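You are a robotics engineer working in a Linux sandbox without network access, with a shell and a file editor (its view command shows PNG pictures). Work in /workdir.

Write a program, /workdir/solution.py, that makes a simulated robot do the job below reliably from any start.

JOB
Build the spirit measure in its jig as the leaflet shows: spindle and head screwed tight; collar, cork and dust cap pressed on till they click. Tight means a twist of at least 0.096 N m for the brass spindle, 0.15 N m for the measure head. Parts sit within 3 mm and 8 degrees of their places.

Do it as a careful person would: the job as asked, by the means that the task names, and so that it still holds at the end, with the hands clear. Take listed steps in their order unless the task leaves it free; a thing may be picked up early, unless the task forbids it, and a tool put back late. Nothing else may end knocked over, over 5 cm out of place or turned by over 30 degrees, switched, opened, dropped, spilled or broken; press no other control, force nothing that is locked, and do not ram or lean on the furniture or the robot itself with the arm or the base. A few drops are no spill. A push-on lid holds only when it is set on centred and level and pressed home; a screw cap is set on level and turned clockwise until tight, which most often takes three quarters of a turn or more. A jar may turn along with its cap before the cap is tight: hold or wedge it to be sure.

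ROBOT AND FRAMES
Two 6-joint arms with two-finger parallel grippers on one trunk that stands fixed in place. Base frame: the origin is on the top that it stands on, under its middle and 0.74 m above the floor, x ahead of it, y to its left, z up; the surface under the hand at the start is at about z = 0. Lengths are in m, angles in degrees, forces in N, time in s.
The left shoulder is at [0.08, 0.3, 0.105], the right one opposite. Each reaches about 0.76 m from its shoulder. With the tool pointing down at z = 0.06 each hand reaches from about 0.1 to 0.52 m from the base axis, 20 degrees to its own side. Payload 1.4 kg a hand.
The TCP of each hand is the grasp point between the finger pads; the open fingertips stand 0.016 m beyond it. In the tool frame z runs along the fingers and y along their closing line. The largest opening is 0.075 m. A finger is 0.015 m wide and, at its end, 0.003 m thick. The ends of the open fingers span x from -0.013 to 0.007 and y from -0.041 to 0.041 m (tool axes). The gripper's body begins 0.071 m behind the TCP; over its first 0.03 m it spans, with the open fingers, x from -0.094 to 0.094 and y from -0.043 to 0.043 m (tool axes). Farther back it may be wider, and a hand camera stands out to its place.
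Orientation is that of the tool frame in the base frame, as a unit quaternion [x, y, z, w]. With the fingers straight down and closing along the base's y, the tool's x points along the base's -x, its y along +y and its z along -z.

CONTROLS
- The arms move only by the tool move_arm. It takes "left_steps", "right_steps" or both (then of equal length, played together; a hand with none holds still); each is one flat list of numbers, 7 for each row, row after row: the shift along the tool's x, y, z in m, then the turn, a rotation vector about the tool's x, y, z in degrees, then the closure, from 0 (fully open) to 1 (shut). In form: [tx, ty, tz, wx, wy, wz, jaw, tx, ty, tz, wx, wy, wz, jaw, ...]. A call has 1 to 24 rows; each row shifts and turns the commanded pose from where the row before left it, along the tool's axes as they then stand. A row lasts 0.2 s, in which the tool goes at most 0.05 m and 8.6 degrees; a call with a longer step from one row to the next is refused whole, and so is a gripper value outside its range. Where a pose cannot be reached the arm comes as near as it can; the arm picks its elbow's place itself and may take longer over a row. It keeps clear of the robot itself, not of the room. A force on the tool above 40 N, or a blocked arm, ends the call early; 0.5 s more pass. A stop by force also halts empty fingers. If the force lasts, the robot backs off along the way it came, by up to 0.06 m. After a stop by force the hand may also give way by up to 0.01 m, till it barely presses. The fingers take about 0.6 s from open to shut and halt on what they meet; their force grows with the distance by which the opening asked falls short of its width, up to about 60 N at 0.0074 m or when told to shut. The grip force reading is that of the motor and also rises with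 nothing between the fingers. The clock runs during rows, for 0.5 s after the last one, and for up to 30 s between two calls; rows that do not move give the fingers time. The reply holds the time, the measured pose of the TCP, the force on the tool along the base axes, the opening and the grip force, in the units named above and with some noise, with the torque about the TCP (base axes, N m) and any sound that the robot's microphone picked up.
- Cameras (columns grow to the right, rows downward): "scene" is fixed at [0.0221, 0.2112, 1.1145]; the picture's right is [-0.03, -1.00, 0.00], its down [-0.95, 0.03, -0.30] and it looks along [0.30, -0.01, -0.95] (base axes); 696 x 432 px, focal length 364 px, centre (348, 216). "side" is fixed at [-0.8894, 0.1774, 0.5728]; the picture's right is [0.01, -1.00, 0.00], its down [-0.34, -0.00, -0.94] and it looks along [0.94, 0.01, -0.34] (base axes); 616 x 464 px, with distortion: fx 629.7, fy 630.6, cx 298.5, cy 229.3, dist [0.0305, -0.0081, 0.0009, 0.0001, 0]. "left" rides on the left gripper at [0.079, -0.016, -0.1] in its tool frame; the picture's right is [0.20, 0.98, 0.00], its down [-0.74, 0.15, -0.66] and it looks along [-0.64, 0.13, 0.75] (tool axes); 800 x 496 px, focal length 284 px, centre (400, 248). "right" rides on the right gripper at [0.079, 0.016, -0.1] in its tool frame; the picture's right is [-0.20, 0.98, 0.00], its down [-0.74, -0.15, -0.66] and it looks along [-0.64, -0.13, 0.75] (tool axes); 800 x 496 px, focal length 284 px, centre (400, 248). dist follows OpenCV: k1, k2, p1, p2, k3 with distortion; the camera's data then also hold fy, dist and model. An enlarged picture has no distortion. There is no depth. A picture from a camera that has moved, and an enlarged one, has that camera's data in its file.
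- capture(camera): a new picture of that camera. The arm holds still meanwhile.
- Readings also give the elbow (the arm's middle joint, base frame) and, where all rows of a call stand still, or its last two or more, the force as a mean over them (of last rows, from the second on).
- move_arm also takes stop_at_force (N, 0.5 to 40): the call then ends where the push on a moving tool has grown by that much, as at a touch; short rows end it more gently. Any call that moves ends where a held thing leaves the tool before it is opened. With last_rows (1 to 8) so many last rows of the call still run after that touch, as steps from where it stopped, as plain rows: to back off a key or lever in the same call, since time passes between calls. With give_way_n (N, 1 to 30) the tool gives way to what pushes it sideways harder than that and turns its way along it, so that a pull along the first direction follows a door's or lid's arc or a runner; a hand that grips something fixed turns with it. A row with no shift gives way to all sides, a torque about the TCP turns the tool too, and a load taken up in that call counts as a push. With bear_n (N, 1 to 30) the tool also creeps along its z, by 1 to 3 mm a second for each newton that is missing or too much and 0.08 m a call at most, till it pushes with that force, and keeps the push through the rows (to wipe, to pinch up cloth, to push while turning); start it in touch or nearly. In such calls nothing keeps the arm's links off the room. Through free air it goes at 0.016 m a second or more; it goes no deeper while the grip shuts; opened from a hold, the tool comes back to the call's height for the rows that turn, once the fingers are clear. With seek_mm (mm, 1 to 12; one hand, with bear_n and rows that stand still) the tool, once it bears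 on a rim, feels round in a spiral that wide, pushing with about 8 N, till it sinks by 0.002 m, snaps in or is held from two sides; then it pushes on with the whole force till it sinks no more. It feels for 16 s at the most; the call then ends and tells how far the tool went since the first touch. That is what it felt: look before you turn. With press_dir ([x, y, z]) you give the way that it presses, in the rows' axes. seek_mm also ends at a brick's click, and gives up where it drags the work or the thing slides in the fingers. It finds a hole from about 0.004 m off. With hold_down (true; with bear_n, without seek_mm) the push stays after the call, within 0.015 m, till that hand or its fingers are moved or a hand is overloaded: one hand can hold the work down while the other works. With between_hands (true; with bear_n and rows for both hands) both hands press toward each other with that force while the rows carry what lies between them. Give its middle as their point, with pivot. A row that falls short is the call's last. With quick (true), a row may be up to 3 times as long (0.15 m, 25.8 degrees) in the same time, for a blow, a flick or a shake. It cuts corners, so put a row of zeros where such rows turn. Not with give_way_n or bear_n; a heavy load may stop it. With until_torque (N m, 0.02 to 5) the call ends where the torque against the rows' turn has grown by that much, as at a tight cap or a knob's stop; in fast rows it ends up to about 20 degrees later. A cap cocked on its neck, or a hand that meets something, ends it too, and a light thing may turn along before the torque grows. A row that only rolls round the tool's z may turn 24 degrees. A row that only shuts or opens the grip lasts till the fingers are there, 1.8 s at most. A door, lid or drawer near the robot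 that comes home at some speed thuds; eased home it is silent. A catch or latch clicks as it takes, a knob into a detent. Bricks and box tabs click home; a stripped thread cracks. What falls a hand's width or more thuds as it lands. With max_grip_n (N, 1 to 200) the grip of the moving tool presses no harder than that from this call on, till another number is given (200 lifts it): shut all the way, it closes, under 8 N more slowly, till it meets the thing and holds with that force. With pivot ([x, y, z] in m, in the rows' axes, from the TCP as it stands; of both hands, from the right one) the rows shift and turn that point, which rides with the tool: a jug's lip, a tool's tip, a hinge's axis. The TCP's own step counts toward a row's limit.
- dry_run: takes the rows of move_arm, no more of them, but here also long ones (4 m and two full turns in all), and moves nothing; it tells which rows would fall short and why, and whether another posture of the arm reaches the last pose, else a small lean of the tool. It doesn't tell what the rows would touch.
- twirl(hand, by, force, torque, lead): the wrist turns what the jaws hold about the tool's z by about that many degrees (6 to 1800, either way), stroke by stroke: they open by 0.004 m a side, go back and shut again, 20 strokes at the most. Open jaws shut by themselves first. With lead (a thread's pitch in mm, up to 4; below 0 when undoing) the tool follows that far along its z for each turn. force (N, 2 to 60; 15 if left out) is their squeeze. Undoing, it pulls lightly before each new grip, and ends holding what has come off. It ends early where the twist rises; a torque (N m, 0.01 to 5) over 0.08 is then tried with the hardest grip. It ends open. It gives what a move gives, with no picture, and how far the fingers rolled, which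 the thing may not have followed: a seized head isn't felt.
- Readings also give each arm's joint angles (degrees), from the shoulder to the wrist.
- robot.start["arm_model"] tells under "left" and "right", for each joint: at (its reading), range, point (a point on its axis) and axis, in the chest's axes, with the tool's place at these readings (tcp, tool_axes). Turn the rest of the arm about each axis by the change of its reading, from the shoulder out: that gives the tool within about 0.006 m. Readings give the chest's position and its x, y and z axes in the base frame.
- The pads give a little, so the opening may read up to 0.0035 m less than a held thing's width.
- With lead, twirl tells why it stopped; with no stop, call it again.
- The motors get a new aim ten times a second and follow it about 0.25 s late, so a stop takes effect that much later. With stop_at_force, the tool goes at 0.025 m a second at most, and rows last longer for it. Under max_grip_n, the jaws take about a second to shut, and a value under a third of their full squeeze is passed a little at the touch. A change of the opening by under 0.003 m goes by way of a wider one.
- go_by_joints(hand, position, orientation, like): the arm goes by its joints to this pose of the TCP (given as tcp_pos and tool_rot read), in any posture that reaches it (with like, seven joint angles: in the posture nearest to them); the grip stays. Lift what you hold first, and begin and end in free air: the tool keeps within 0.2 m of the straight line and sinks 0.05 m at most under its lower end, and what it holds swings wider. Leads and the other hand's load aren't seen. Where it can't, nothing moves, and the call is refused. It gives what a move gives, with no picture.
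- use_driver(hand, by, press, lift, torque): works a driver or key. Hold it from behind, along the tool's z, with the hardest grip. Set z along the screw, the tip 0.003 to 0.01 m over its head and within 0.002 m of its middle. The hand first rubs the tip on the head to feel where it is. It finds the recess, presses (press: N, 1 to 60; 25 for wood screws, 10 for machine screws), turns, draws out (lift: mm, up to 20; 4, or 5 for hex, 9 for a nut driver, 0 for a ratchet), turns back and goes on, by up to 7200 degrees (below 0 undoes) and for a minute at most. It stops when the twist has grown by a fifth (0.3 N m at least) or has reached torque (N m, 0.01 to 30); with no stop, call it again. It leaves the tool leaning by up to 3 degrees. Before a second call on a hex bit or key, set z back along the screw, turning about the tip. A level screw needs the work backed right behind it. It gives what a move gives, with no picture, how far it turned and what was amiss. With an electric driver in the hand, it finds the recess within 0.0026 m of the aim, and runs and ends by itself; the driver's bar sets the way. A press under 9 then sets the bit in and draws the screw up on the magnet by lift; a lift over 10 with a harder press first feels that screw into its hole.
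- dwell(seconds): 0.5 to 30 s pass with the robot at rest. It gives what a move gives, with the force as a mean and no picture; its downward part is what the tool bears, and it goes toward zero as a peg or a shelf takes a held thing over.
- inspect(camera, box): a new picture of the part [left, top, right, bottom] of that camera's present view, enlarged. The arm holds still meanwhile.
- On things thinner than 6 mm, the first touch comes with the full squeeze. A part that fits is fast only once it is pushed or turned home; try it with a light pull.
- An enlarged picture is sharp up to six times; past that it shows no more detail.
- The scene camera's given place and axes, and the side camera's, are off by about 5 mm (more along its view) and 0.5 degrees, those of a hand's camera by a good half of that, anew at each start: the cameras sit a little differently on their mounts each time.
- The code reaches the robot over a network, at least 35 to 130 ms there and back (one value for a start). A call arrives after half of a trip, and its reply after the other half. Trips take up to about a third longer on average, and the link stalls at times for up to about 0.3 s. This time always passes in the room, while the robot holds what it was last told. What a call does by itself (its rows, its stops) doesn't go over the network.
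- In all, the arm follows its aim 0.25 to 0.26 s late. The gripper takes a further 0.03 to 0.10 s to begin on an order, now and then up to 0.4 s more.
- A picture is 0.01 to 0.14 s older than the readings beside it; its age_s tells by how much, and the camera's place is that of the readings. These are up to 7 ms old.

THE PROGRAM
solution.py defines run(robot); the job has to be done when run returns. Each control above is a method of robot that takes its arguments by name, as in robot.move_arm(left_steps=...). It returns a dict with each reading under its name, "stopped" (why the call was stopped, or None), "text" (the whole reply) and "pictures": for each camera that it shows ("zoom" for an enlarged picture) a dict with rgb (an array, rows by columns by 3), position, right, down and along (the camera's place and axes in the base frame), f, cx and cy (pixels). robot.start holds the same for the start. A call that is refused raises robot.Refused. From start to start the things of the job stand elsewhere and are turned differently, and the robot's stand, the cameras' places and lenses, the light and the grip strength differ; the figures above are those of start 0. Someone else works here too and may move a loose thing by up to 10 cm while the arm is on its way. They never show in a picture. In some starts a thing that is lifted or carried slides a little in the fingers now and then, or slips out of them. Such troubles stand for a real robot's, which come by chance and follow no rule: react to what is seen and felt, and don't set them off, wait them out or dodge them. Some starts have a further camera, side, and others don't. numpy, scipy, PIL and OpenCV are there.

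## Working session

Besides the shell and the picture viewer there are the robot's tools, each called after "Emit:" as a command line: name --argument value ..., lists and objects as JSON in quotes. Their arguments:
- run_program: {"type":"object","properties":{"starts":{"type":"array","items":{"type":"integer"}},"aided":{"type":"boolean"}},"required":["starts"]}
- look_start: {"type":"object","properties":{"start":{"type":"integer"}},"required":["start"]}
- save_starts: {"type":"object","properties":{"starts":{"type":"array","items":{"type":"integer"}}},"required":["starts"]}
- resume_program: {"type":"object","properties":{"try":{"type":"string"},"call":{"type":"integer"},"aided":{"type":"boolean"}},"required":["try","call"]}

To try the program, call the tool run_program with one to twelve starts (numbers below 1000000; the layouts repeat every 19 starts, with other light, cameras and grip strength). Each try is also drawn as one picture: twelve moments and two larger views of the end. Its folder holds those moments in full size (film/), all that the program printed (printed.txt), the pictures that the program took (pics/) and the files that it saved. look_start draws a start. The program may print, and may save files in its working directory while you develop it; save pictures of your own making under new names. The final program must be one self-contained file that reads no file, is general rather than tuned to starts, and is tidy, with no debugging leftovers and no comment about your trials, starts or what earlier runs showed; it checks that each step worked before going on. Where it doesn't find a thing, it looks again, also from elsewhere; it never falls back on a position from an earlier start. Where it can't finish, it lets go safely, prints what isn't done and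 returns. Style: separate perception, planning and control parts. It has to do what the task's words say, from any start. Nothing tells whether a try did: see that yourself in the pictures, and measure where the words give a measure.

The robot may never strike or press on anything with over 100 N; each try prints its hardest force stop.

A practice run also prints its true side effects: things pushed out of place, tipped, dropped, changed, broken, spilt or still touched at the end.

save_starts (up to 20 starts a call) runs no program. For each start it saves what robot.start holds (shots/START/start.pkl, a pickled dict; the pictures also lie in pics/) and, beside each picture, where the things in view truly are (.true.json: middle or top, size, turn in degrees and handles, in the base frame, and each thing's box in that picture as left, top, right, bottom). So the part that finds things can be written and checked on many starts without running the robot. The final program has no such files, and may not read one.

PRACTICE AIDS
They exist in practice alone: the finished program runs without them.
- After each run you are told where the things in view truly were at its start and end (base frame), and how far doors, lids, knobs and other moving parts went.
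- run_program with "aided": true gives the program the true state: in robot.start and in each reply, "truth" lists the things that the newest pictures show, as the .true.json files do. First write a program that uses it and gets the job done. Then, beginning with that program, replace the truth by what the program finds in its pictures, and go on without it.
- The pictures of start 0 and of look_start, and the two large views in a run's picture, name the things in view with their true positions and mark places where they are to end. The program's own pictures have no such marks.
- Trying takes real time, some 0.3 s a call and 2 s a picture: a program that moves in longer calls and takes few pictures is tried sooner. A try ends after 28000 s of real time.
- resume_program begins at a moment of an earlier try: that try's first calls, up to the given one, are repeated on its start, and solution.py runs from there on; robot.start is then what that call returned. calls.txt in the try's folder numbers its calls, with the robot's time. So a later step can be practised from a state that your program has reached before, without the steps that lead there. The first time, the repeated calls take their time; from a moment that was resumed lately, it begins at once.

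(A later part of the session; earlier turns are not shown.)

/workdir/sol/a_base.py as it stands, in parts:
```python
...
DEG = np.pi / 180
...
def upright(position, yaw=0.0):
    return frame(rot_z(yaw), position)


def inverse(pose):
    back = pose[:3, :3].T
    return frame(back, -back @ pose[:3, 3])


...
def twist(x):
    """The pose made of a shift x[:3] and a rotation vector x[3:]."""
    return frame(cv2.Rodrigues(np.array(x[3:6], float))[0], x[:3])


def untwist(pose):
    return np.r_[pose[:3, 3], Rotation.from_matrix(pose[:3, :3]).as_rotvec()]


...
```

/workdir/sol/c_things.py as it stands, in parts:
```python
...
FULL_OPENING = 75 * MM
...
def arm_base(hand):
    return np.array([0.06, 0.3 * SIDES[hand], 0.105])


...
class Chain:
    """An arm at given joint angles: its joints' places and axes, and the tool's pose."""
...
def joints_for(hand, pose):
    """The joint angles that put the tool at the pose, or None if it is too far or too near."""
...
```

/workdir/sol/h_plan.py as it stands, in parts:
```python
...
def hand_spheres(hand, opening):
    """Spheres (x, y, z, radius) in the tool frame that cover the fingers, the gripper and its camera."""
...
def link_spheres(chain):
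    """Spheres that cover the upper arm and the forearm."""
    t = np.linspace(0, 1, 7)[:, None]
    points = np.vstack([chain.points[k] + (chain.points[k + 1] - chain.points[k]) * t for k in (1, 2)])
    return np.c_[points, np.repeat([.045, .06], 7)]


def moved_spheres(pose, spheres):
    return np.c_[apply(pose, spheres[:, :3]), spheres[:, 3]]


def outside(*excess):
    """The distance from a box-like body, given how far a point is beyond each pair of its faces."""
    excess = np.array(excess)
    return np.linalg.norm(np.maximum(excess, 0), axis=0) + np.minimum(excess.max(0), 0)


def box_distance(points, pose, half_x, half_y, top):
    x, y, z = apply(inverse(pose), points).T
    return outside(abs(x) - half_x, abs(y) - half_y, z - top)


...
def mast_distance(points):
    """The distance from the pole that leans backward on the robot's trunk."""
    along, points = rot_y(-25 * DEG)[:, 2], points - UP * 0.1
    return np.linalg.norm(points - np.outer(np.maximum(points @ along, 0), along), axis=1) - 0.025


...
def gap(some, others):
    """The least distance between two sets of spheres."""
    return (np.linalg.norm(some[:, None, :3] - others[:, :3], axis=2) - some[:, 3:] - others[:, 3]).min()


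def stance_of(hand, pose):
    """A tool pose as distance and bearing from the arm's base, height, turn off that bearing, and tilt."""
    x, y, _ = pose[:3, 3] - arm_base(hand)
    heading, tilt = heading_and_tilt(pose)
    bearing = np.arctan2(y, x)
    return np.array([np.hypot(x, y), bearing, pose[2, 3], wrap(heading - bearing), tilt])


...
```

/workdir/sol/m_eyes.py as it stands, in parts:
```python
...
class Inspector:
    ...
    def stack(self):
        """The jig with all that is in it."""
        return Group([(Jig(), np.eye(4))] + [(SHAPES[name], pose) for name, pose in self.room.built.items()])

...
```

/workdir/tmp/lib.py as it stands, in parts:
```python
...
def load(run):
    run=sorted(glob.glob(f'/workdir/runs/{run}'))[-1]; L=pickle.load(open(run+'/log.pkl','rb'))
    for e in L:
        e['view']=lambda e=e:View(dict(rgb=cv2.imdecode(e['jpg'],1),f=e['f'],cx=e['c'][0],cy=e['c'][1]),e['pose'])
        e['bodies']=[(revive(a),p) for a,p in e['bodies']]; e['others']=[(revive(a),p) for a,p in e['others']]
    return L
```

```bash
cd /workdir && cat > tmp/dry_fit.py <<'EOF'
import sys; sys.path.insert(0,'tmp')
from lib import *
B,FREE=pickle.load(open('tmp/dryB.pkl','rb'))
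M=np.diag([1,-1,1,1.])
def canon(hand,p): return p if hand=='left' else M@p@M
# boundary samples against the body only, mirrored to the left hand
S=[(canon(b[0],b[3]),canon(b[0],b[4]),b[1]) for b in B if 'body' in b[2]]
def state(p):
    ch=Chain('left',joints_for('left',p)); return ch
mid=[twist(np.zeros(6))@a@twist(untwist(inverse(a)@b)/2) for a,b,k in S]; kind=np.array([k for a,b,k in S])
rows=[]
for p,k in zip(mid,kind):
    if k!=2: continue
    ch=state(p); q=joints_for('left',p); st=stance_of('left',p)
    rows.append(np.r_[st[0]*1000,st[1]/DEG,st[2]*1000,st[3]/DEG,st[4]/DEG,q/DEG, 1000*gap(moved_spheres(p,hand_spheres('left',FULL_OPENING)),np.vstack([link_spheres(ch)[:5],np.r_[arm_base('left')*[1,1,.4],.05]]))])
rows=np.array(rows); rows=rows[np.argsort(-rows[:,-1])]
np.set_printoptions(precision=0); print(rows[:45]); print(rows[-15:])
rows=[]
for p,k in zip(mid,kind):
    if k!=1: continue
    st=stance_of('left',p); t=moved_spheres(p,hand_spheres('left',FULL_OPENING))
    rows.append(np.r_[(p[:3,3]-arm_base('right')*[1,1,0])*1000,st[3]/DEG,st[4]/DEG,1000*gap(t,np.array([np.r_[arm_base('right')*[1,1,.4],.05]])),1000*(box_distance(t[:,:3],upright(arm_base('right')*[1,1,0]),.04,.105,.01)-t[:,3]).min()])
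rows=np.array(rows); print(rows[np.argsort(-rows[:,-2])][:50])
EOF
python tmp/dry_fit.py
```

```text
[[ 242.   64.   18.  -27.   45.   77.  -27.  158.   12.   27.   31.   51.]
 [ 181.   72.   25.  -75.   45.  100.  -10.  142.   60.   44.  108.   46.]
 [ 181.  101.   18.   70.   45.   73.  -13.  145.   55.  -44. -102.   46.]
 [ 181.  102.   18.   63.   45.   74.  -18.  149.   51.  -45.  -93.   43.]
 [ 181.  -81.   25.  -58.   45.  -52.  -22.  150.   49.   45.   85.   39.]
 [ 169.   91.   18.  -75.   10.   87.  -19.  144.   52.    9.   70.   38.]
 [ 169.   71.   18.  -83.   20.   76.  -20.  144.   54.   20.   88.   38.]
 [ 169.   94.   18.   57.   20.   89.  -25.  147.   47.  -18.  -60.   37.]
 [ 169.   93.   18.   60.   20.   89.  -24.  147.   48.  -18.  -64.   36.]
 [ 145.   73.   18.   45.    0.   83.  -16.  143.   53.   -0.  -35.   36.]
 [ 169.  -84.   25.  -75.   20.  -79.  -22.  144.   54.   20.   80.   35.]
 [ 169.   67.   18.   57.   30.   53.  -27.  150.   47.  -28.  -70.   32.]
 [ 169.   88.   18.  -64.   30.  103.  -25.  149.   50.   29.   77.   32.]
 [ 157.  -76.   25.  -52.   10.  -80.  -23.  145.   51.    7.   48.   30.]
 [ 169.   84.   40.  -70.   45.  115.  -17.  143.   64.   44.  105.   30.]
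 [ 145.  117.   25.  -57.    0.  104.  -18.  143.   55.    0.   45.   30.]
 [ 169.   77.   25.   46.   30.   64.  -33.  152.   45.  -25.  -55.   28.]
 [ 133.   53.   25.   38.    0.   63.  -19.  144.   56.   -0.  -29.   27.]
 [ 157.  108.   40.   88.   20.  103.  -24.  141.   63.  -20.  -94.   26.]
 [ 169.   72.   18.  -49.   45.  103.  -32.  157.   45.   44.   75.   25.]
 [ 157.  101.   18.   51.   20.   97.  -29.  150.   48.  -16.  -54.   25.]
 [ 157.  -77.   40.  -74.   10.  -82.  -24.  142.   59.    9.   69.   25.]
 [ 157.  101.   40.  -75.   10.   96.  -24.  142.   59.    9.   70.   25.]
 [ 218.  -65.   18.  -18.   45.  -54.  -39.  163.   15.   20.   22.   23.]
 [ 157.  -80.   25.  -48.   20.  -75.  -30.  149.   49.   16.   51.   22.]
 [ 157.  -69.   25.  -65.   20.  -64.  -27.  147.   53.   19.   69.   22.]
 [ 157.  111.   25.  -47.   20.  115.  -30.  149.   49.   15.   49.   20.]
 [ 157.  -79.   40.   71.   30.  -95.  -27.  144.   61.  -30.  -87.   18.]
 [ 145.   82.   40.  -74.    0.   67.  -22.  142.   60.    0.   59.   18.]
 [ 145.  -75.   40.   75.    0.  -60.  -22.  142.   60.   -0.  -60.   18.]
 [ 157.  -65.   25.  -45.   10.  -68.  -23.  145.   51.    7.   41.   17.]
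 [ 145.  -44.   18.  -86.   10.  -50.  -26.  148.   56.   10.   81.   15.]
 [ 121.   42.   18.   40.    0.   52.  -22.  147.   55.   -0.  -30.   14.]
 [ 145.   43.   18.  -83.   30.   61.  -22.  147.   61.   29.  103.   14.]
 [ 206.   -7.   18.    2.   30.   -8.  -31.  154.   27.   -2.   -3.   13.]
 [ 133.   66.   25.   29.    0.   73.  -18.  143.   55.   -0.  -22.   13.]
 [ 145.  -61.   25.  -87.   20.  -55.  -26.  146.   61.   20.   93.   13.]
 [ 121.  104.   25.   44.    0.  115.  -23.  146.   57.   -0.  -33.   13.]
 [ 157.  -68.   40.  -54.   45.  -35.  -31.  151.   59.   45.   87.   12.]
 [ 145.   57.   25.  -78.   20.   63.  -28.  147.   59.   20.   84.   12.]
 [ 206.  -32.   25.   -2.   20.  -32.  -20.  144.   36.    1.    2.   11.]
 [ 121.  -82.   80.  -57.   10.  -87.  -35.  138.   71.    8.   51.   11.]
 [ 109.   57.  120.   54.    0.   72.  -30.  128.   82.   -0.  -39.   10.]
 [ 206.  -17.   18.  -12.   30.  -14.  -30.  153.   27.    8.   13.   10.]
 [ 121.   -4.   80.   67.    0.   13.  -29.  136.   73.   -0.  -51.   10.]]
[[ 121.  -19.   18.   58.   45.  -64.  -30.  156.   67.  -44. -108.  -10.]
 [ 121.   -7.   18.   43.   20.  -12.  -42.  155.   54.  -15.  -47.  -11.]
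 [ 121.  -63.   80.   10.   10.  -62.  -35.  138.   67.   -2.   -9.  -11.]
 [  97.  -16.   18.   47.    0.   -2.  -29.  151.   59.   -0.  -33.  -12.]
 [ 121.    5.   18.  -56.   30.   27.  -41.  156.   59.   29.   76.  -13.]
 [ 121.  -13.   18.   51.   45.  -59.  -36.  158.   65.  -45.  -99.  -13.]
 [ 109.   15.   18.   48.   10.   21.  -36.  153.   56.   -7.  -42.  -13.]
 [ 109.    3.   18.   50.   10.    8.  -37.  153.   57.   -7.  -45.  -14.]
 [  97.  107.  120.  -13.   10.  106.  -40.  131.   79.    2.   11.  -16.]
 [ 121.   -1.   18.   51.   30.  -22.  -44.  156.   57.  -28.  -69.  -16.]
 [  97.   37.  120.  -11.   10.   35.  -39.  131.   79.    2.   10.  -16.]
 [ 121.  -40.   25.   44.   30.  -60.  -48.  156.   58.  -27.  -60.  -20.]
 [  97.  -46.   25.   35.   10.  -42.  -41.  153.   60.   -5.  -30.  -20.]
 [  97.  114.   18.   36.   10.  118.  -40.  154.   58.   -5.  -31.  -21.]
 [ 109.    5.   25.   37.   20.   -1.  -47.  155.   58.  -13.  -41.  -22.]]
[[ -1. 254. 120.  41.  20. 178. 150.]
 [ -6. 230. 120.  28.  30. 164. 137.]
 [ 66. 245.  80.  40.  30. 164. 118.]
 [ 11. 254.  25.  35.  30. 140. 113.]
 [ 48. 249.  18.  30.  30. 137. 107.]
 [  3. 254.  80.  37.  10. 135. 130.]
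 [ 23. 253.  40.  33.  20. 131. 115.]
 [ 55. 235.  40.  32.  20. 124.  97.]
 [ 40. 164.  25.  65.  10.  65.  19.]
 [ 26. 155.  25. -73.  45.  65.   9.]
 [ 52. 109.  18. -36.  45.  62.   9.]
 [ 38. 165.  18.  78.  20.  60.  18.]
 [  5. 157.  40.  86.  20.  60.  18.]
 [ 25. 118.  18.  -7.  45.  59.   1.]
 [ 87. 131.  25.  41.  45.  59.  20.]
 [ 77. 151.  25.  62.  45.  58.  23.]
 [ 60. 105.  25. -28.  45.  58.   5.]
 [ 57. 107.  40. -29.  30.  58.  19.]
 [ 39. 165.  25.  87.  30.  56.  19.]
 [ 54. 148.  25.  77.  10.  53.   7.]
 [ 81. 135.  18.  37.  20.  52.  10.]
 [ 45. 163.  25.  46.   0.  52.  20.]
 [128. 161.  18.  87.  30.  51.  39.]
 [ 24. 131.  25. -49.  45.  51.   4.]
 [ 70. 127.  40.  47.  30.  50.  16.]
 [ 51. 109.  40. -35.  20.  50.  22.]
 [ 76.  94.  18. -26.  45.  50.  -5.]
 [ 48. 162.  40. -82.   0.  49.  25.]
 [ 87. 100.  18. -34.  30.  49.   5.]
 [ 60. 118.  25. -32.  20.  47.  19.]
 [ 58. 133.  25. -17.  20.  45.  23.]
 [ 25. 106.  18. -29.  45.  44.   4.]
 [ 62. 144.  18.  26.  20.  44.   7.]
 [ 94. 141.  18.  70.  45.  43.  26.]
 [ 24. 155.  25. -55.  20.  43.  12.]
 [ 63. 144.  25.   5.  20.  43.  19.]
 [ 18. 107.  40. -25.  30.  41.  18.]
 [ 77. 123.  25.  24.  20.  40.   3.]
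 [ 87. 100.  18.  10.  45.  40.   8.]
 [100. 105.  18.  37.  20.  40.  28.]
 [ 79. 121.  25.  58.  20.  39.  21.]
 [ 79. 107.  40.  44.  20.  37.  20.]
 [ 84. 103.  40.  22.  20.  36.  17.]
 [ 68. 128.  18.  77.  20.  35.  20.]
 [189.  39.  40.  46.  45.  35.  33.]
 [113. 109.  18.  52.  45.  34.  31.]
 [ 58. 133.  40. -11.  10.  34.  27.]
 [ 17. 144.  40.  12.  10.  33.  26.]
 [ 87. 116.  40.  -1.  10.  33.  17.]
 [ 26. 106.  25. -46.  45.  32.   7.]]
```

```bash
cd /workdir && cat > tmp/dry_fit2.py <<'EOF'
import sys; sys.path.insert(0,'tmp')
from lib import *
B,FREE=pickle.load(open('tmp/dryB.pkl','rb'))
M=np.diag([1,-1,1,1.])
def canon(hand,p): return p if hand=='left' else M@p@M
S=[(canon(b[0],b[3]),canon(b[0],b[4]),b[1]) for b in B if 'body' in b[2]]
mid=np.array([a@twist(untwist(inverse(a)@b)/2) for a,b,k in S]); kind=np.array([k for a,b,k in S])
F=np.array([canon(h,g) for h,g in FREE])[::3]
def parts(x,P):
    sp=x[9:].reshape(-1,4); pts=np.einsum('nij,kj->nki',P[:,:3,:3],sp[:,:3])+P[:,None,:3,3]
    X,Y,Z=np.moveaxis(pts,-1,0); Ya=abs(Y)-0.3
    plate=outside(abs(X-x[0])-x[1],abs(Ya)-x[2],Z-x[3]); base=outside(np.hypot(X-.06,Ya)-x[4],Z-x[5])
    trunk=outside(np.hypot(X,Y)-x[6],Z-x[7]); mast=mast_distance(pts.reshape(-1,3)).reshape(X.shape)+.025-x[8]
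    return np.stack([plate,base,trunk,mast],-1)-sp[:,3:4]
def dist(x,P): return parts(x,P).min((1,2))
x0=np.r_[.06,.04,.105,.02,.04,.1,.04,.11,.025, 0,0,0,.01, 0,.035,-.01,.015, 0,-.035,-.01,.015, -.04,0,-.06,.045, -.044,0,-.12,.045, .08,-.016,-.1,.02]
def res(x): return np.r_[dist(x,mid)/.004,np.minimum(dist(x,F),0)/.004,(x-x0)/.03]
best=None
rng=np.random.default_rng(0)
for t in range(6):
    r=least_squares(res,x0+rng.normal(0,.008,len(x0))*(t>0),loss='soft_l1',max_nfev=60)
    print(r.cost)
    if best is None or r.cost<best.cost: best=r
x=best.x; np.set_printoptions(precision=0); print(x[:9]*1000); print(x[9:].reshape(-1,4)*1000)
d=dist(x,mid)
for k in range(3): print(k,np.percentile(d[kind==k],[0,5,25,50,75,95,100])*1000)
p=parts(x,mid).reshape(len(mid),-1).argmin(1); print(np.bincount(p,minlength=24).reshape(-1,4))
print(np.percentile(dist(x,F),[0,.5,1,2,5])*1000)
for name,q in (('15',[-105,-28,147,52,-16,-60]),('15 stop',[-105,-28,142,59,-16,-60]),('9',[-82,42,66,52,-8,-30])):
    print(name,parts(x,Chain('left',np.radians(q)).tool[None])[0].min(0)*1000)
EOF
python tmp/dry_fit2.py
```

```text
327.43413621198465
425.07914418825465
493.37054645538194
335.728774485017
306.9491157349053
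418.5609691304681
[ 60.   3.  71.  31.  17. 125.  11.  32. -20.]
[[  -3.  -38.    8.   48.]
 [ -20.   40.  -40.   76.]
 [   1.  -50.  -42.   55.]
 [ -49.  -28.  -61.   83.]
 [ -44.   -0. -120.   45.]
 [  87.  -18. -117.   56.]]
0 [-11.  -7.  -3.  -0.   3.  10.  26.]
1 [-26.  -7.  -2.  -0.   2.   6.   9.]
2 [-15.  -8.  -2.   1.   4.  11.  29.]
[[17  0 23  9]
 [47 58  6  4]
 [45 30 47 24]
 [19 16 20 48]
 [ 0  0  0  0]
 [ 5 61  8 35]]
[-21.  -4.  -2.   1.   5.]
15 [-6. 36. 39. 49.]
15 stop [ 8. 34. 52. 52.]
9 [-6.  2. 77. 76.]
```

```bash
cd /workdir && cat > tmp/dry_fit3.py <<'EOF'
import sys; sys.path.insert(0,'tmp')
from lib import *
B,FREE=pickle.load(open('tmp/dryB.pkl','rb'))
M=np.diag([1,-1,1,1.])
def canon(hand,p): return p if hand=='left' else M@p@M
S=[(canon(b[0],b[3]),canon(b[0],b[4]),b[1]) for b in B if 'body' in b[2]]
mid=np.array([a@twist(untwist(inverse(a)@b)/2) for a,b,k in S]); kind=np.array([k for a,b,k in S])
F=np.array([canon(h,g) for h,g in FREE])[::2]
def spheres(x):
    a=x[8:20].reshape(3,4); return np.vstack([a,a*[1,-1,1,1],x[20:24]])
def parts(x,P):
    sp=spheres(x); pts=np.einsum('nij,kj->nki',P[:,:3,:3],sp[:,:3])+P[:,None,:3,3]
    X,Y,Z=np.moveaxis(pts,-1,0); Ya=abs(Y)-0.3
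    plate=outside(abs(X-.06)-x[0],abs(Ya)-x[1],Z-x[2]); base=outside(np.hypot(X-.06,Ya)-x[3],Z-x[4])
    trunk=outside(np.hypot(X,Y)-x[5],Z-x[6]); mast=mast_distance(pts.reshape(-1,3)).reshape(X.shape)+.025-x[7]
    return np.stack([plate,base,trunk,mast],-1)-sp[:,3:4]
def dist(x,P): return parts(x,P).min((1,2))
x0=np.r_[.04,.105,.04,.05,.13,.04,.07,.02,  0,.04,0,.02, -.02,.04,-.04,.035, -.05,.03,-.07,.045, .08,-.016,-.1,.025]
w=np.full(len(x0),.03); w[0]=.002
def res(x): return np.r_[dist(x,mid)/.004,np.minimum(dist(x,F),0)/.004,(x-x0)/w]
best=None
rng=np.random.default_rng(0)
for t in range(6):
    r=least_squares(res,x0+rng.normal(0,.006,len(x0))*(t>0),loss='soft_l1',max_nfev=60)
    print(r.cost)
    if best is None or r.cost<best.cost: best=r
x=best.x; np.set_printoptions(precision=0); print(x[:8]*1000); print(x[8:].reshape(-1,4)*1000)
d=dist(x,mid)
for k in range(3): print(k,np.percentile(d[kind==k],[0,5,25,50,75,95,100])*1000)
p=parts(x,mid).reshape(len(mid),-1).argmin(1); print(np.bincount(p,minlength=28).reshape(-1,4))
print(np.percentile(dist(x,F),[0,.5,1,2,5])*1000)
for name,q in (('15',[-105,-28,147,52,-16,-60]),('15 stop',[-105,-28,142,59,-16,-60]),('9',[-82,42,66,52,-8,-30])):
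    print(name,parts(x,Chain('left',np.radians(q)).tool[None])[0].min(0)*1000)
for p,dd,k in zip(mid,d,kind):
    if dd>.012: print(k,dd*1000,p[:3,3]*1000,joints_for('left',p)/DEG)
EOF
python tmp/dry_fit3.py
```

```text
293.54620523017263
342.6884899161399
294.41551620973365
322.96230455799446
337.89635879771333
401.87758033033185
[  5.  71.  36.  19. 115.   9.  44. -19.]
[[  -2.   36.   -3.   53.]
 [   1.   56.  -49.   50.]
 [ -59.   37.  -57.   69.]
 [  89.  -18. -109.   54.]]
0 [-12.  -7.  -3.   0.   3.   7.  14.]
1 [-15.  -8.  -3.  -1.   2.   7.  12.]
2 [-14.  -7.  -2.   1.   4.   9.  27.]
[[19  4  1  0]
 [14 58  1  0]
 [ 8  3  3  9]
 [26  8 38 13]
 [38 28 42 14]
 [14 12 22 36]
 [ 6 60 14 31]]
[-13.  -4.  -1.   1.   6.]
15 [-1. 32. 37. 49.]
15 stop [ 3. 30. 49. 52.]
9 [-10.   4.  70.  77.]
2 25.597655820402938 [ 31. 392. 120.] [106. -40. 131.  79.   2.  11.]
2 26.72944665364045 [137. 358. 120.] [ 35. -39. 131.  79.   2.  10.]
0 13.859490478134214 [ 68.  69. 120.] [-89.  -9. 113.  67.   4.  24.]
2 12.118956067485781 [234. 190.  25.] [-32. -20. 144.  36.   1.   2.]
2 12.82675083959961 [119. 391. 120.] [ 72. -30. 128.  82.  -0. -39.]
1 12.442077350321975 [ 105. -137.   25.] [-80.  49.  58.  73.  -0. -42.]
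```

```bash
cd /workdir && cat > tmp/scr2.py <<'EOF'
import re,sys,glob,numpy as np
K=np.array([80,80,80,10,10,10.])
for f in sorted(glob.glob('runs/%s_*/notes.txt'%sys.argv[1])):
    print('==',f); line=''; t=None
    for l in open(f):
        if '=====' in l:
            if line: print(line[:900])
            line=''
        m=re.search(r'lag \[(.*?)\] \[(.*?)\]',l)
        if m: t=(K*np.radians(np.array(m.group(1).split(),float)))@np.array(m.group(2).split(),float)
        m=re.search(r'(stroke|step) (\d+) twist',l)
        if m: line+=' %s%s:%.2f'%('S' if m.group(1)=='stroke' else '',m.group(2),t)
        if ' shut h' in l: line+=' |'
    if line: print(line[:900])
EOF
python tmp/scr2.py 014
```

```text
== runs/014_start0/notes.txt
 S0:-0.06 | S180:-0.06 | S360:-0.09 | S540:-0.14 | S720:-0.13 | S900:-0.13 | S1080:-0.12 | S1260:-0.13 | S1440:-0.11 | S1620:-0.10 | S1800:-0.11 | S1980:-0.04 2080:-0.09 2090:-0.07 2100:-0.07 2110:-0.06 2120:-0.05 2130:-0.06 2140:0.03 2150:0.04 2160:0.22 2165:0.13 2170:0.26 2175:0.29 | 2185:0.24 2190:0.18 2195:0.19 2200:0.13 2205:0.23
 S0:-0.02 | S150:-0.03 | S300:0.01 | S450:-0.01 | S600:-0.01 | S750:-0.01 | S900:-0.05 1000:-0.07 1010:-0.07 1020:-0.07 1030:-0.02 1040:-0.01 1050:-0.06 | 1060:0.11 1070:0.17 1080:0.95
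== runs/014_start1/notes.txt
 S0:-0.09 | S180:-0.04 | S360:-0.07 | S540:-0.08 | S720:-0.07 | S900:-0.11 | S1080:-0.13 | S1260:-0.09 | S1440:-0.01 | S1620:-0.08 | S1800:-0.07 | S1980:0.04 2080:-0.04 2090:-0.04 2100:-0.01 2110:0.00 2120:-0.03 2130:0.01 2140:0.03 2150:0.12 2160:0.15 | 2170:0.30 2175:0.17 2180:0.11 2190:0.25 2195:0.23 2205:0.19 2215:0.28 2220:0.22 2230:0.28 2240:0.20 2250:0.21 2260:0.27 2270:0.20 2280:0.32 2290:0.12 2300:0.27 2310:0.20 2320:0.23 2330:0.24 2340:0.25 | 2350:0.24 2360:0.15 2370:0.29 2380:0.16 2390:0.29 2400:0.23 2410:0.27 2420:0.23 2430:0.23 2440:0.28 2450:0.17 2460:0.32 2470:0.15 2480:0.29 2490:0.18 2500:0.28 2510:0.29 2520:0.23 | 2530:0.21 2540:0.09 2550:0.26 2560:0.13 2570:0.32 2580:0.23 2590:0.26 2600:0.20 2610:0.24 2620:0.25 2630:0.19 2640:0.31 2650:0.13 2660:0.23 2670:0.16 2680:0.25 2690:0.19 2700:0.27 | 2710:0.23 2720:0.11 2730:0.23 2740:0.11 2750:0.25 2760:0.17 2770:0.24 2780:0.18 
== runs/014_start12/notes.txt
 S0:0.01 | S150:-0.06 | S300:-0.02 | S450:0.02 | S600:0.07 | S750:-0.01 | S900:0.01 | S1050:0.02 | S1200:-0.00 | S1350:-0.02 | S1500:-0.05 | S1650:-0.01 | S1800:-0.03 | S1950:0.06 2080:-0.00 2090:0.00 2100:0.08 | 2110:-0.05 2120:0.01 2130:-0.06 2140:-0.02 2150:0.03 2160:0.12 2170:0.21 2175:0.23 2180:0.26 2185:0.32 2190:0.25
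 S0:0.01 | S135:0.02 | S270:0.06 | S405:0.04 | S540:0.02 | S675:0.05 | S810:0.06 | S945:0.00 1000:-0.03 1010:-0.04 1020:0.01 1030:0.01 1040:-0.01 1050:-0.01 1060:0.02 1070:0.19 1080:0.24 1085:0.28 1090:0.73 1095:0.36 | 1105:0.99
== runs/014_start13/notes.txt
 S0:-0.00 | S180:-0.01 | S360:-0.04 | S540:-0.00 | S720:-0.03 | S900:-0.05 | S1080:-0.03 | S1260:-0.06 | S1440:-0.08 | S1620:-0.07 | S1800:-0.01 | S1980:0.03 2080:-0.08 2090:-0.05 2100:-0.02 2110:-0.02 2120:0.02 2130:0.01 2140:-0.00 2150:0.10 2160:0.17 2165:0.19 2170:0.18 2175:0.16 | 2185:0.11 2195:0.25 2200:0.20 2205:0.13 2215:0.19 2225:0.19 2235:0.21 2245:0.29 2255:0.22 2265:0.31 2275:0.18 2285:0.29 2295:0.17 2305:0.29 2315:0.24 2325:0.23 2335:0.27 2345:0.24 2355:0.25 | 2365:0.23 2375:0.24 2385:0.27 2395:0.24 2405:0.25 2415:0.14 2425:0.28 2435:0.15 2445:0.32 2455:0.21 2465:0.29 2475:0.24 2485:0.23 2495:0.22 2505:0.21 2515:0.33 2525:0.16 2535:0.26 | 2545:0.22 2555:0.27 2565:0.20 2575:0.19 2585:0.27 2595:0.20 2605:0.31 2615:0.15 2625:0.30 2635:0.22 2645:0.25 2655:0.26 2665:0.21 2675:0.22 2685:0.16 2695:0.25 2705:0.23 2715:0.31 | 2725:0.16 2735:0.22 2745:0.25 2755:0.22 2765:0.22 2775:0.20
== runs/014_start15/notes.txt
== runs/014_start3/notes.txt
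 S0:-0.08 | S180:-0.04 | S360:-0.05 | S540:-0.08 | S720:-0.09 | S900:-0.09 | S1080:-0.02 | S1260:-0.04 | S1440:-0.10 | S1620:-0.05 | S1800:-0.09 | S1980:0.04 2080:-0.03 2090:-0.05 2100:-0.03 2110:-0.01 2120:-0.02 2130:0.04 2140:0.08 2150:0.13 2155:0.10 2165:0.22 2170:0.28 2175:0.23 | 2185:0.25 2190:0.17 2200:0.23 2210:0.22 2220:0.16 2230:0.20 2240:0.07 2250:0.29 2260:0.15 2270:0.23 2280:0.20 2290:0.19 2300:0.21 2310:0.14 2320:0.21 2330:0.13 2340:0.28 2350:0.14 2360:0.21 | 2370:0.28 2380:0.21 2390:0.27 2400:0.12 2410:0.23 2420:0.17 2430:0.17 2440:0.22 2450:0.19 2460:0.23 2470:0.16 2480:0.27 2490:0.13 2500:0.21 2510:0.23 2520:0.21 2530:0.23 2540:0.16 | 2550:0.25 2560:0.14 2570:0.24 2580:0.19 2590:0.20 2600:0.19 2610:0.21 2620:0.23 2630:0.15 2640:0.26 2650:0.13 2660:0.28 2670:0.17 2680:0.20 2690:0.22 2700:0.18 2710:0.24 2720:0.18 | 2730:0.30 2740:0.18 2750:0.26 2760:0.20 2770:0.17 2780:0.17
== runs/014_start7/notes.txt
 S0:-0.05 | S180:-0.09 | S360:-0.11 | S540:-0.06 | S720:-0.11 | S900:-0.13 | S1080:-0.14 | S1260:-0.09 | S1440:-0.08 | S1620:-0.09 | S1800:-0.03 | S1980:-0.01 2080:-0.05 2090:-0.07 2100:-0.02 2110:-0.06 2120:-0.05 2130:-0.01 2140:0.06 2150:0.15 2155:0.18 2160:0.17 2165:0.14 2170:0.28
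 S0:0.01 | S166:0.05 | S331:-0.01 | S496:0.06 | S661:-0.01 | S826:-0.00 | 1000:-0.03 1010:-0.00 1020:-0.01 1030:-0.04 1040:0.01 1050:-0.01 1060:0.08 1070:0.17 1080:0.26 1085:0.56 1090:0.94
== runs/014_start9/notes.txt
 S0:-0.03 | S180:0.00 | S360:-0.09 | S540:-0.06 | S720:-0.00 | S900:-0.04 | S1080:-0.00 | S1260:-0.10 | S1440:-0.00 | S1620:-0.06 | S1800:-0.07 | S1980:0.02 2080:-0.07 2090:0.00 2100:-0.09 2110:-0.03 2120:-0.03 2130:-0.06 2140:-0.01 2150:0.03 2160:0.20 2165:0.24 2170:0.23 2175:0.24 | 2185:0.25 2190:0.19 2195:0.21 2200:0.22 2205:0.28
```

```bash
cd /workdir && grep -h "  call " runs/014_*/notes.txt | sed -E 's/^ *[0-9]+ +call [0-9]+ //' | sed -E 's/[0-9]+/N/g' | cut -c1-170 | sort | uniq -c | sort -rn | head -30; grep -h -c "REFUSED" runs/014_*/notes.txt; cat tmp/fake2.py
```

```text
     18 move_arm None ["right hand out of reach, approached as far as the arm can: row N (row N: the arm would meet the robot's body; "]
     15 move_arm None ["left hand out of reach, approached as far as the arm can: row N (row N: the arm would meet the robot's body; s"]
      9 move_arm None ['heard: snap']
      2 move_arm stopped in row N (right hand): the torque grew by the amount asked; the commande []
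      2 move_arm stopped in row N (left hand): the torque grew by the amount asked; the commanded []
      1 move_arm stopped in row N (left hand): the held thing left the tool; the commanded pose i []
0
0
0
0
0
0
0
3
# stand-in robot with stubbed vision, for catching programming errors in planning and control
exec(open('solution.py').read())
import sys,os
N=int(sys.argv[1]); LAY=pickle.load(open('/workdir/tmp/layouts.pkl','rb'))[N%19]
class Fake:
    class Refused(Exception): pass
    def __init__(s,n):
        s.start=pickle.load(open(f'/workdir/shots/{n}/start.pkl','rb')); s.start['truth']=list(LAY.values()); s.r=dict(s.start); s.p={h:read_pose(h,s.r) for h in SIDES}
        s.m={h:inverse(s.p[h])@camera_pose(s.r['pictures'][h]) for h in SIDES}; s.r['stopped']=None
    def upd(s,h):
        q=np.degrees(joints_for(h,s.p[h])); g=SIDES[h]
        s.r.update({h+'_tcp_pos':s.p[h][:3,3],h+'_tool_rot':Rotation.from_matrix(s.p[h][:3,:3]).as_quat(),h+'_joint angles':[-g*q[0],q[1],0,q[2],q[3],90-g*q[4],-g*q[5]]})
    def move_arm(s,**k):
        for h in SIDES:
            rows=np.reshape(k.get(h+'_steps',[]),(-1,7)); assert len(rows)<=24
            for r in rows:
                assert np.linalg.norm(r[:3])<=.05 and np.linalg.norm(r[3:6])<=8.6
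                s.p[h]=s.p[h]@twist(np.r_[r[:3],np.radians(r[3:6])]); s.r[h+'_gripper_width']=.075*(1-r[6]) or CUR[1]; s.r['time_s']+=.2
            if len(rows): s.upd(h)
        s.r['time_s']+=.6; s.r['text']=''; return dict(s.r)
    def go_by_joints(s,hand,position,orientation,like):
        s.p[hand]=frame(Rotation.from_quat(orientation).as_matrix(),position); s.upd(hand); s.r['time_s']+=.8; s.r['text']=''; return dict(s.r)
    def capture(s,camera):
        p=dict(s.start['pictures'][camera])
        if camera in SIDES: C=s.p[camera]@s.m[camera]; p.update(position=C[:3,3],right=C[:3,0],down=C[:3,1],along=C[:3,2])
        return dict(pictures={camera:p},text='')
    def inspect(s,camera,box):
        p=s.capture(camera)['pictures'][camera]; H,W=p['rgb'].shape[:2]; k=W/(box[2]-box[0])
        p.update(rgb=cv2.resize(p['rgb'][box[1]:box[3],box[0]:box[2]],(W,H)),f=p['f']*k,cx=(p['cx']-box[0])*k,cy=(p['cy']-box[1])*k)
        return dict(pictures={'zoom':p},text='')
CUR=[None,0]
_take=Handler.take
def take(self,arm,name,grasp): CUR[:]=name,grasp.width; return _take(self,arm,name,grasp)
Handler.take=take
def fit_outline(view,shape,guess,spread,*a,**k): return Fit(guess, spread.copy() if np.ndim(spread)==2 else np.diag(np.square(spread)), .9, 100)
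def fit_jig(view,guess,others,doubt): return Fit(guess,np.eye(6)*1e-6,.9,100)
_note=note
def note(*w,**k):
    _note(*w)
    if 'view' in k: LOG.append({})
_roam=Route.roam
def roam(self,m):
    t=time.time(); w=_roam(self,m); print('roam',m,w and len(w),'%.1f s'%(time.time()-t),CUR); return w
Route.roam=roam
_screw=Fitter.screw; FIT=[None]
def screw(self): FIT[0]=self; return _screw(self)
Fitter.screw=screw
_turn=Arm.turn
def turn(self,*a,**k):
    _turn(self,*a,**k); f=FIT[0]; return max(0,f.turned-f.step.turns*2*np.pi)*1.2
Arm.turn=turn
_sink=Fitter.sink
def sink(self): _sink(self); return True
Fitter.sink=sink
os.chdir('/tmp'); t=time.time()
try: run(Fake(N))
finally: open('/tmp/fake_notes%d.txt'%N,'w').write('\n'.join(TEXT)); print('\n'.join(l[:200] for l in TEXT if any(w in l for w in ('relay','FAIL')))[:5000],time.time()-t, CLOCK)
room=WORLD['room']
print('done',N,len(room.built))
```

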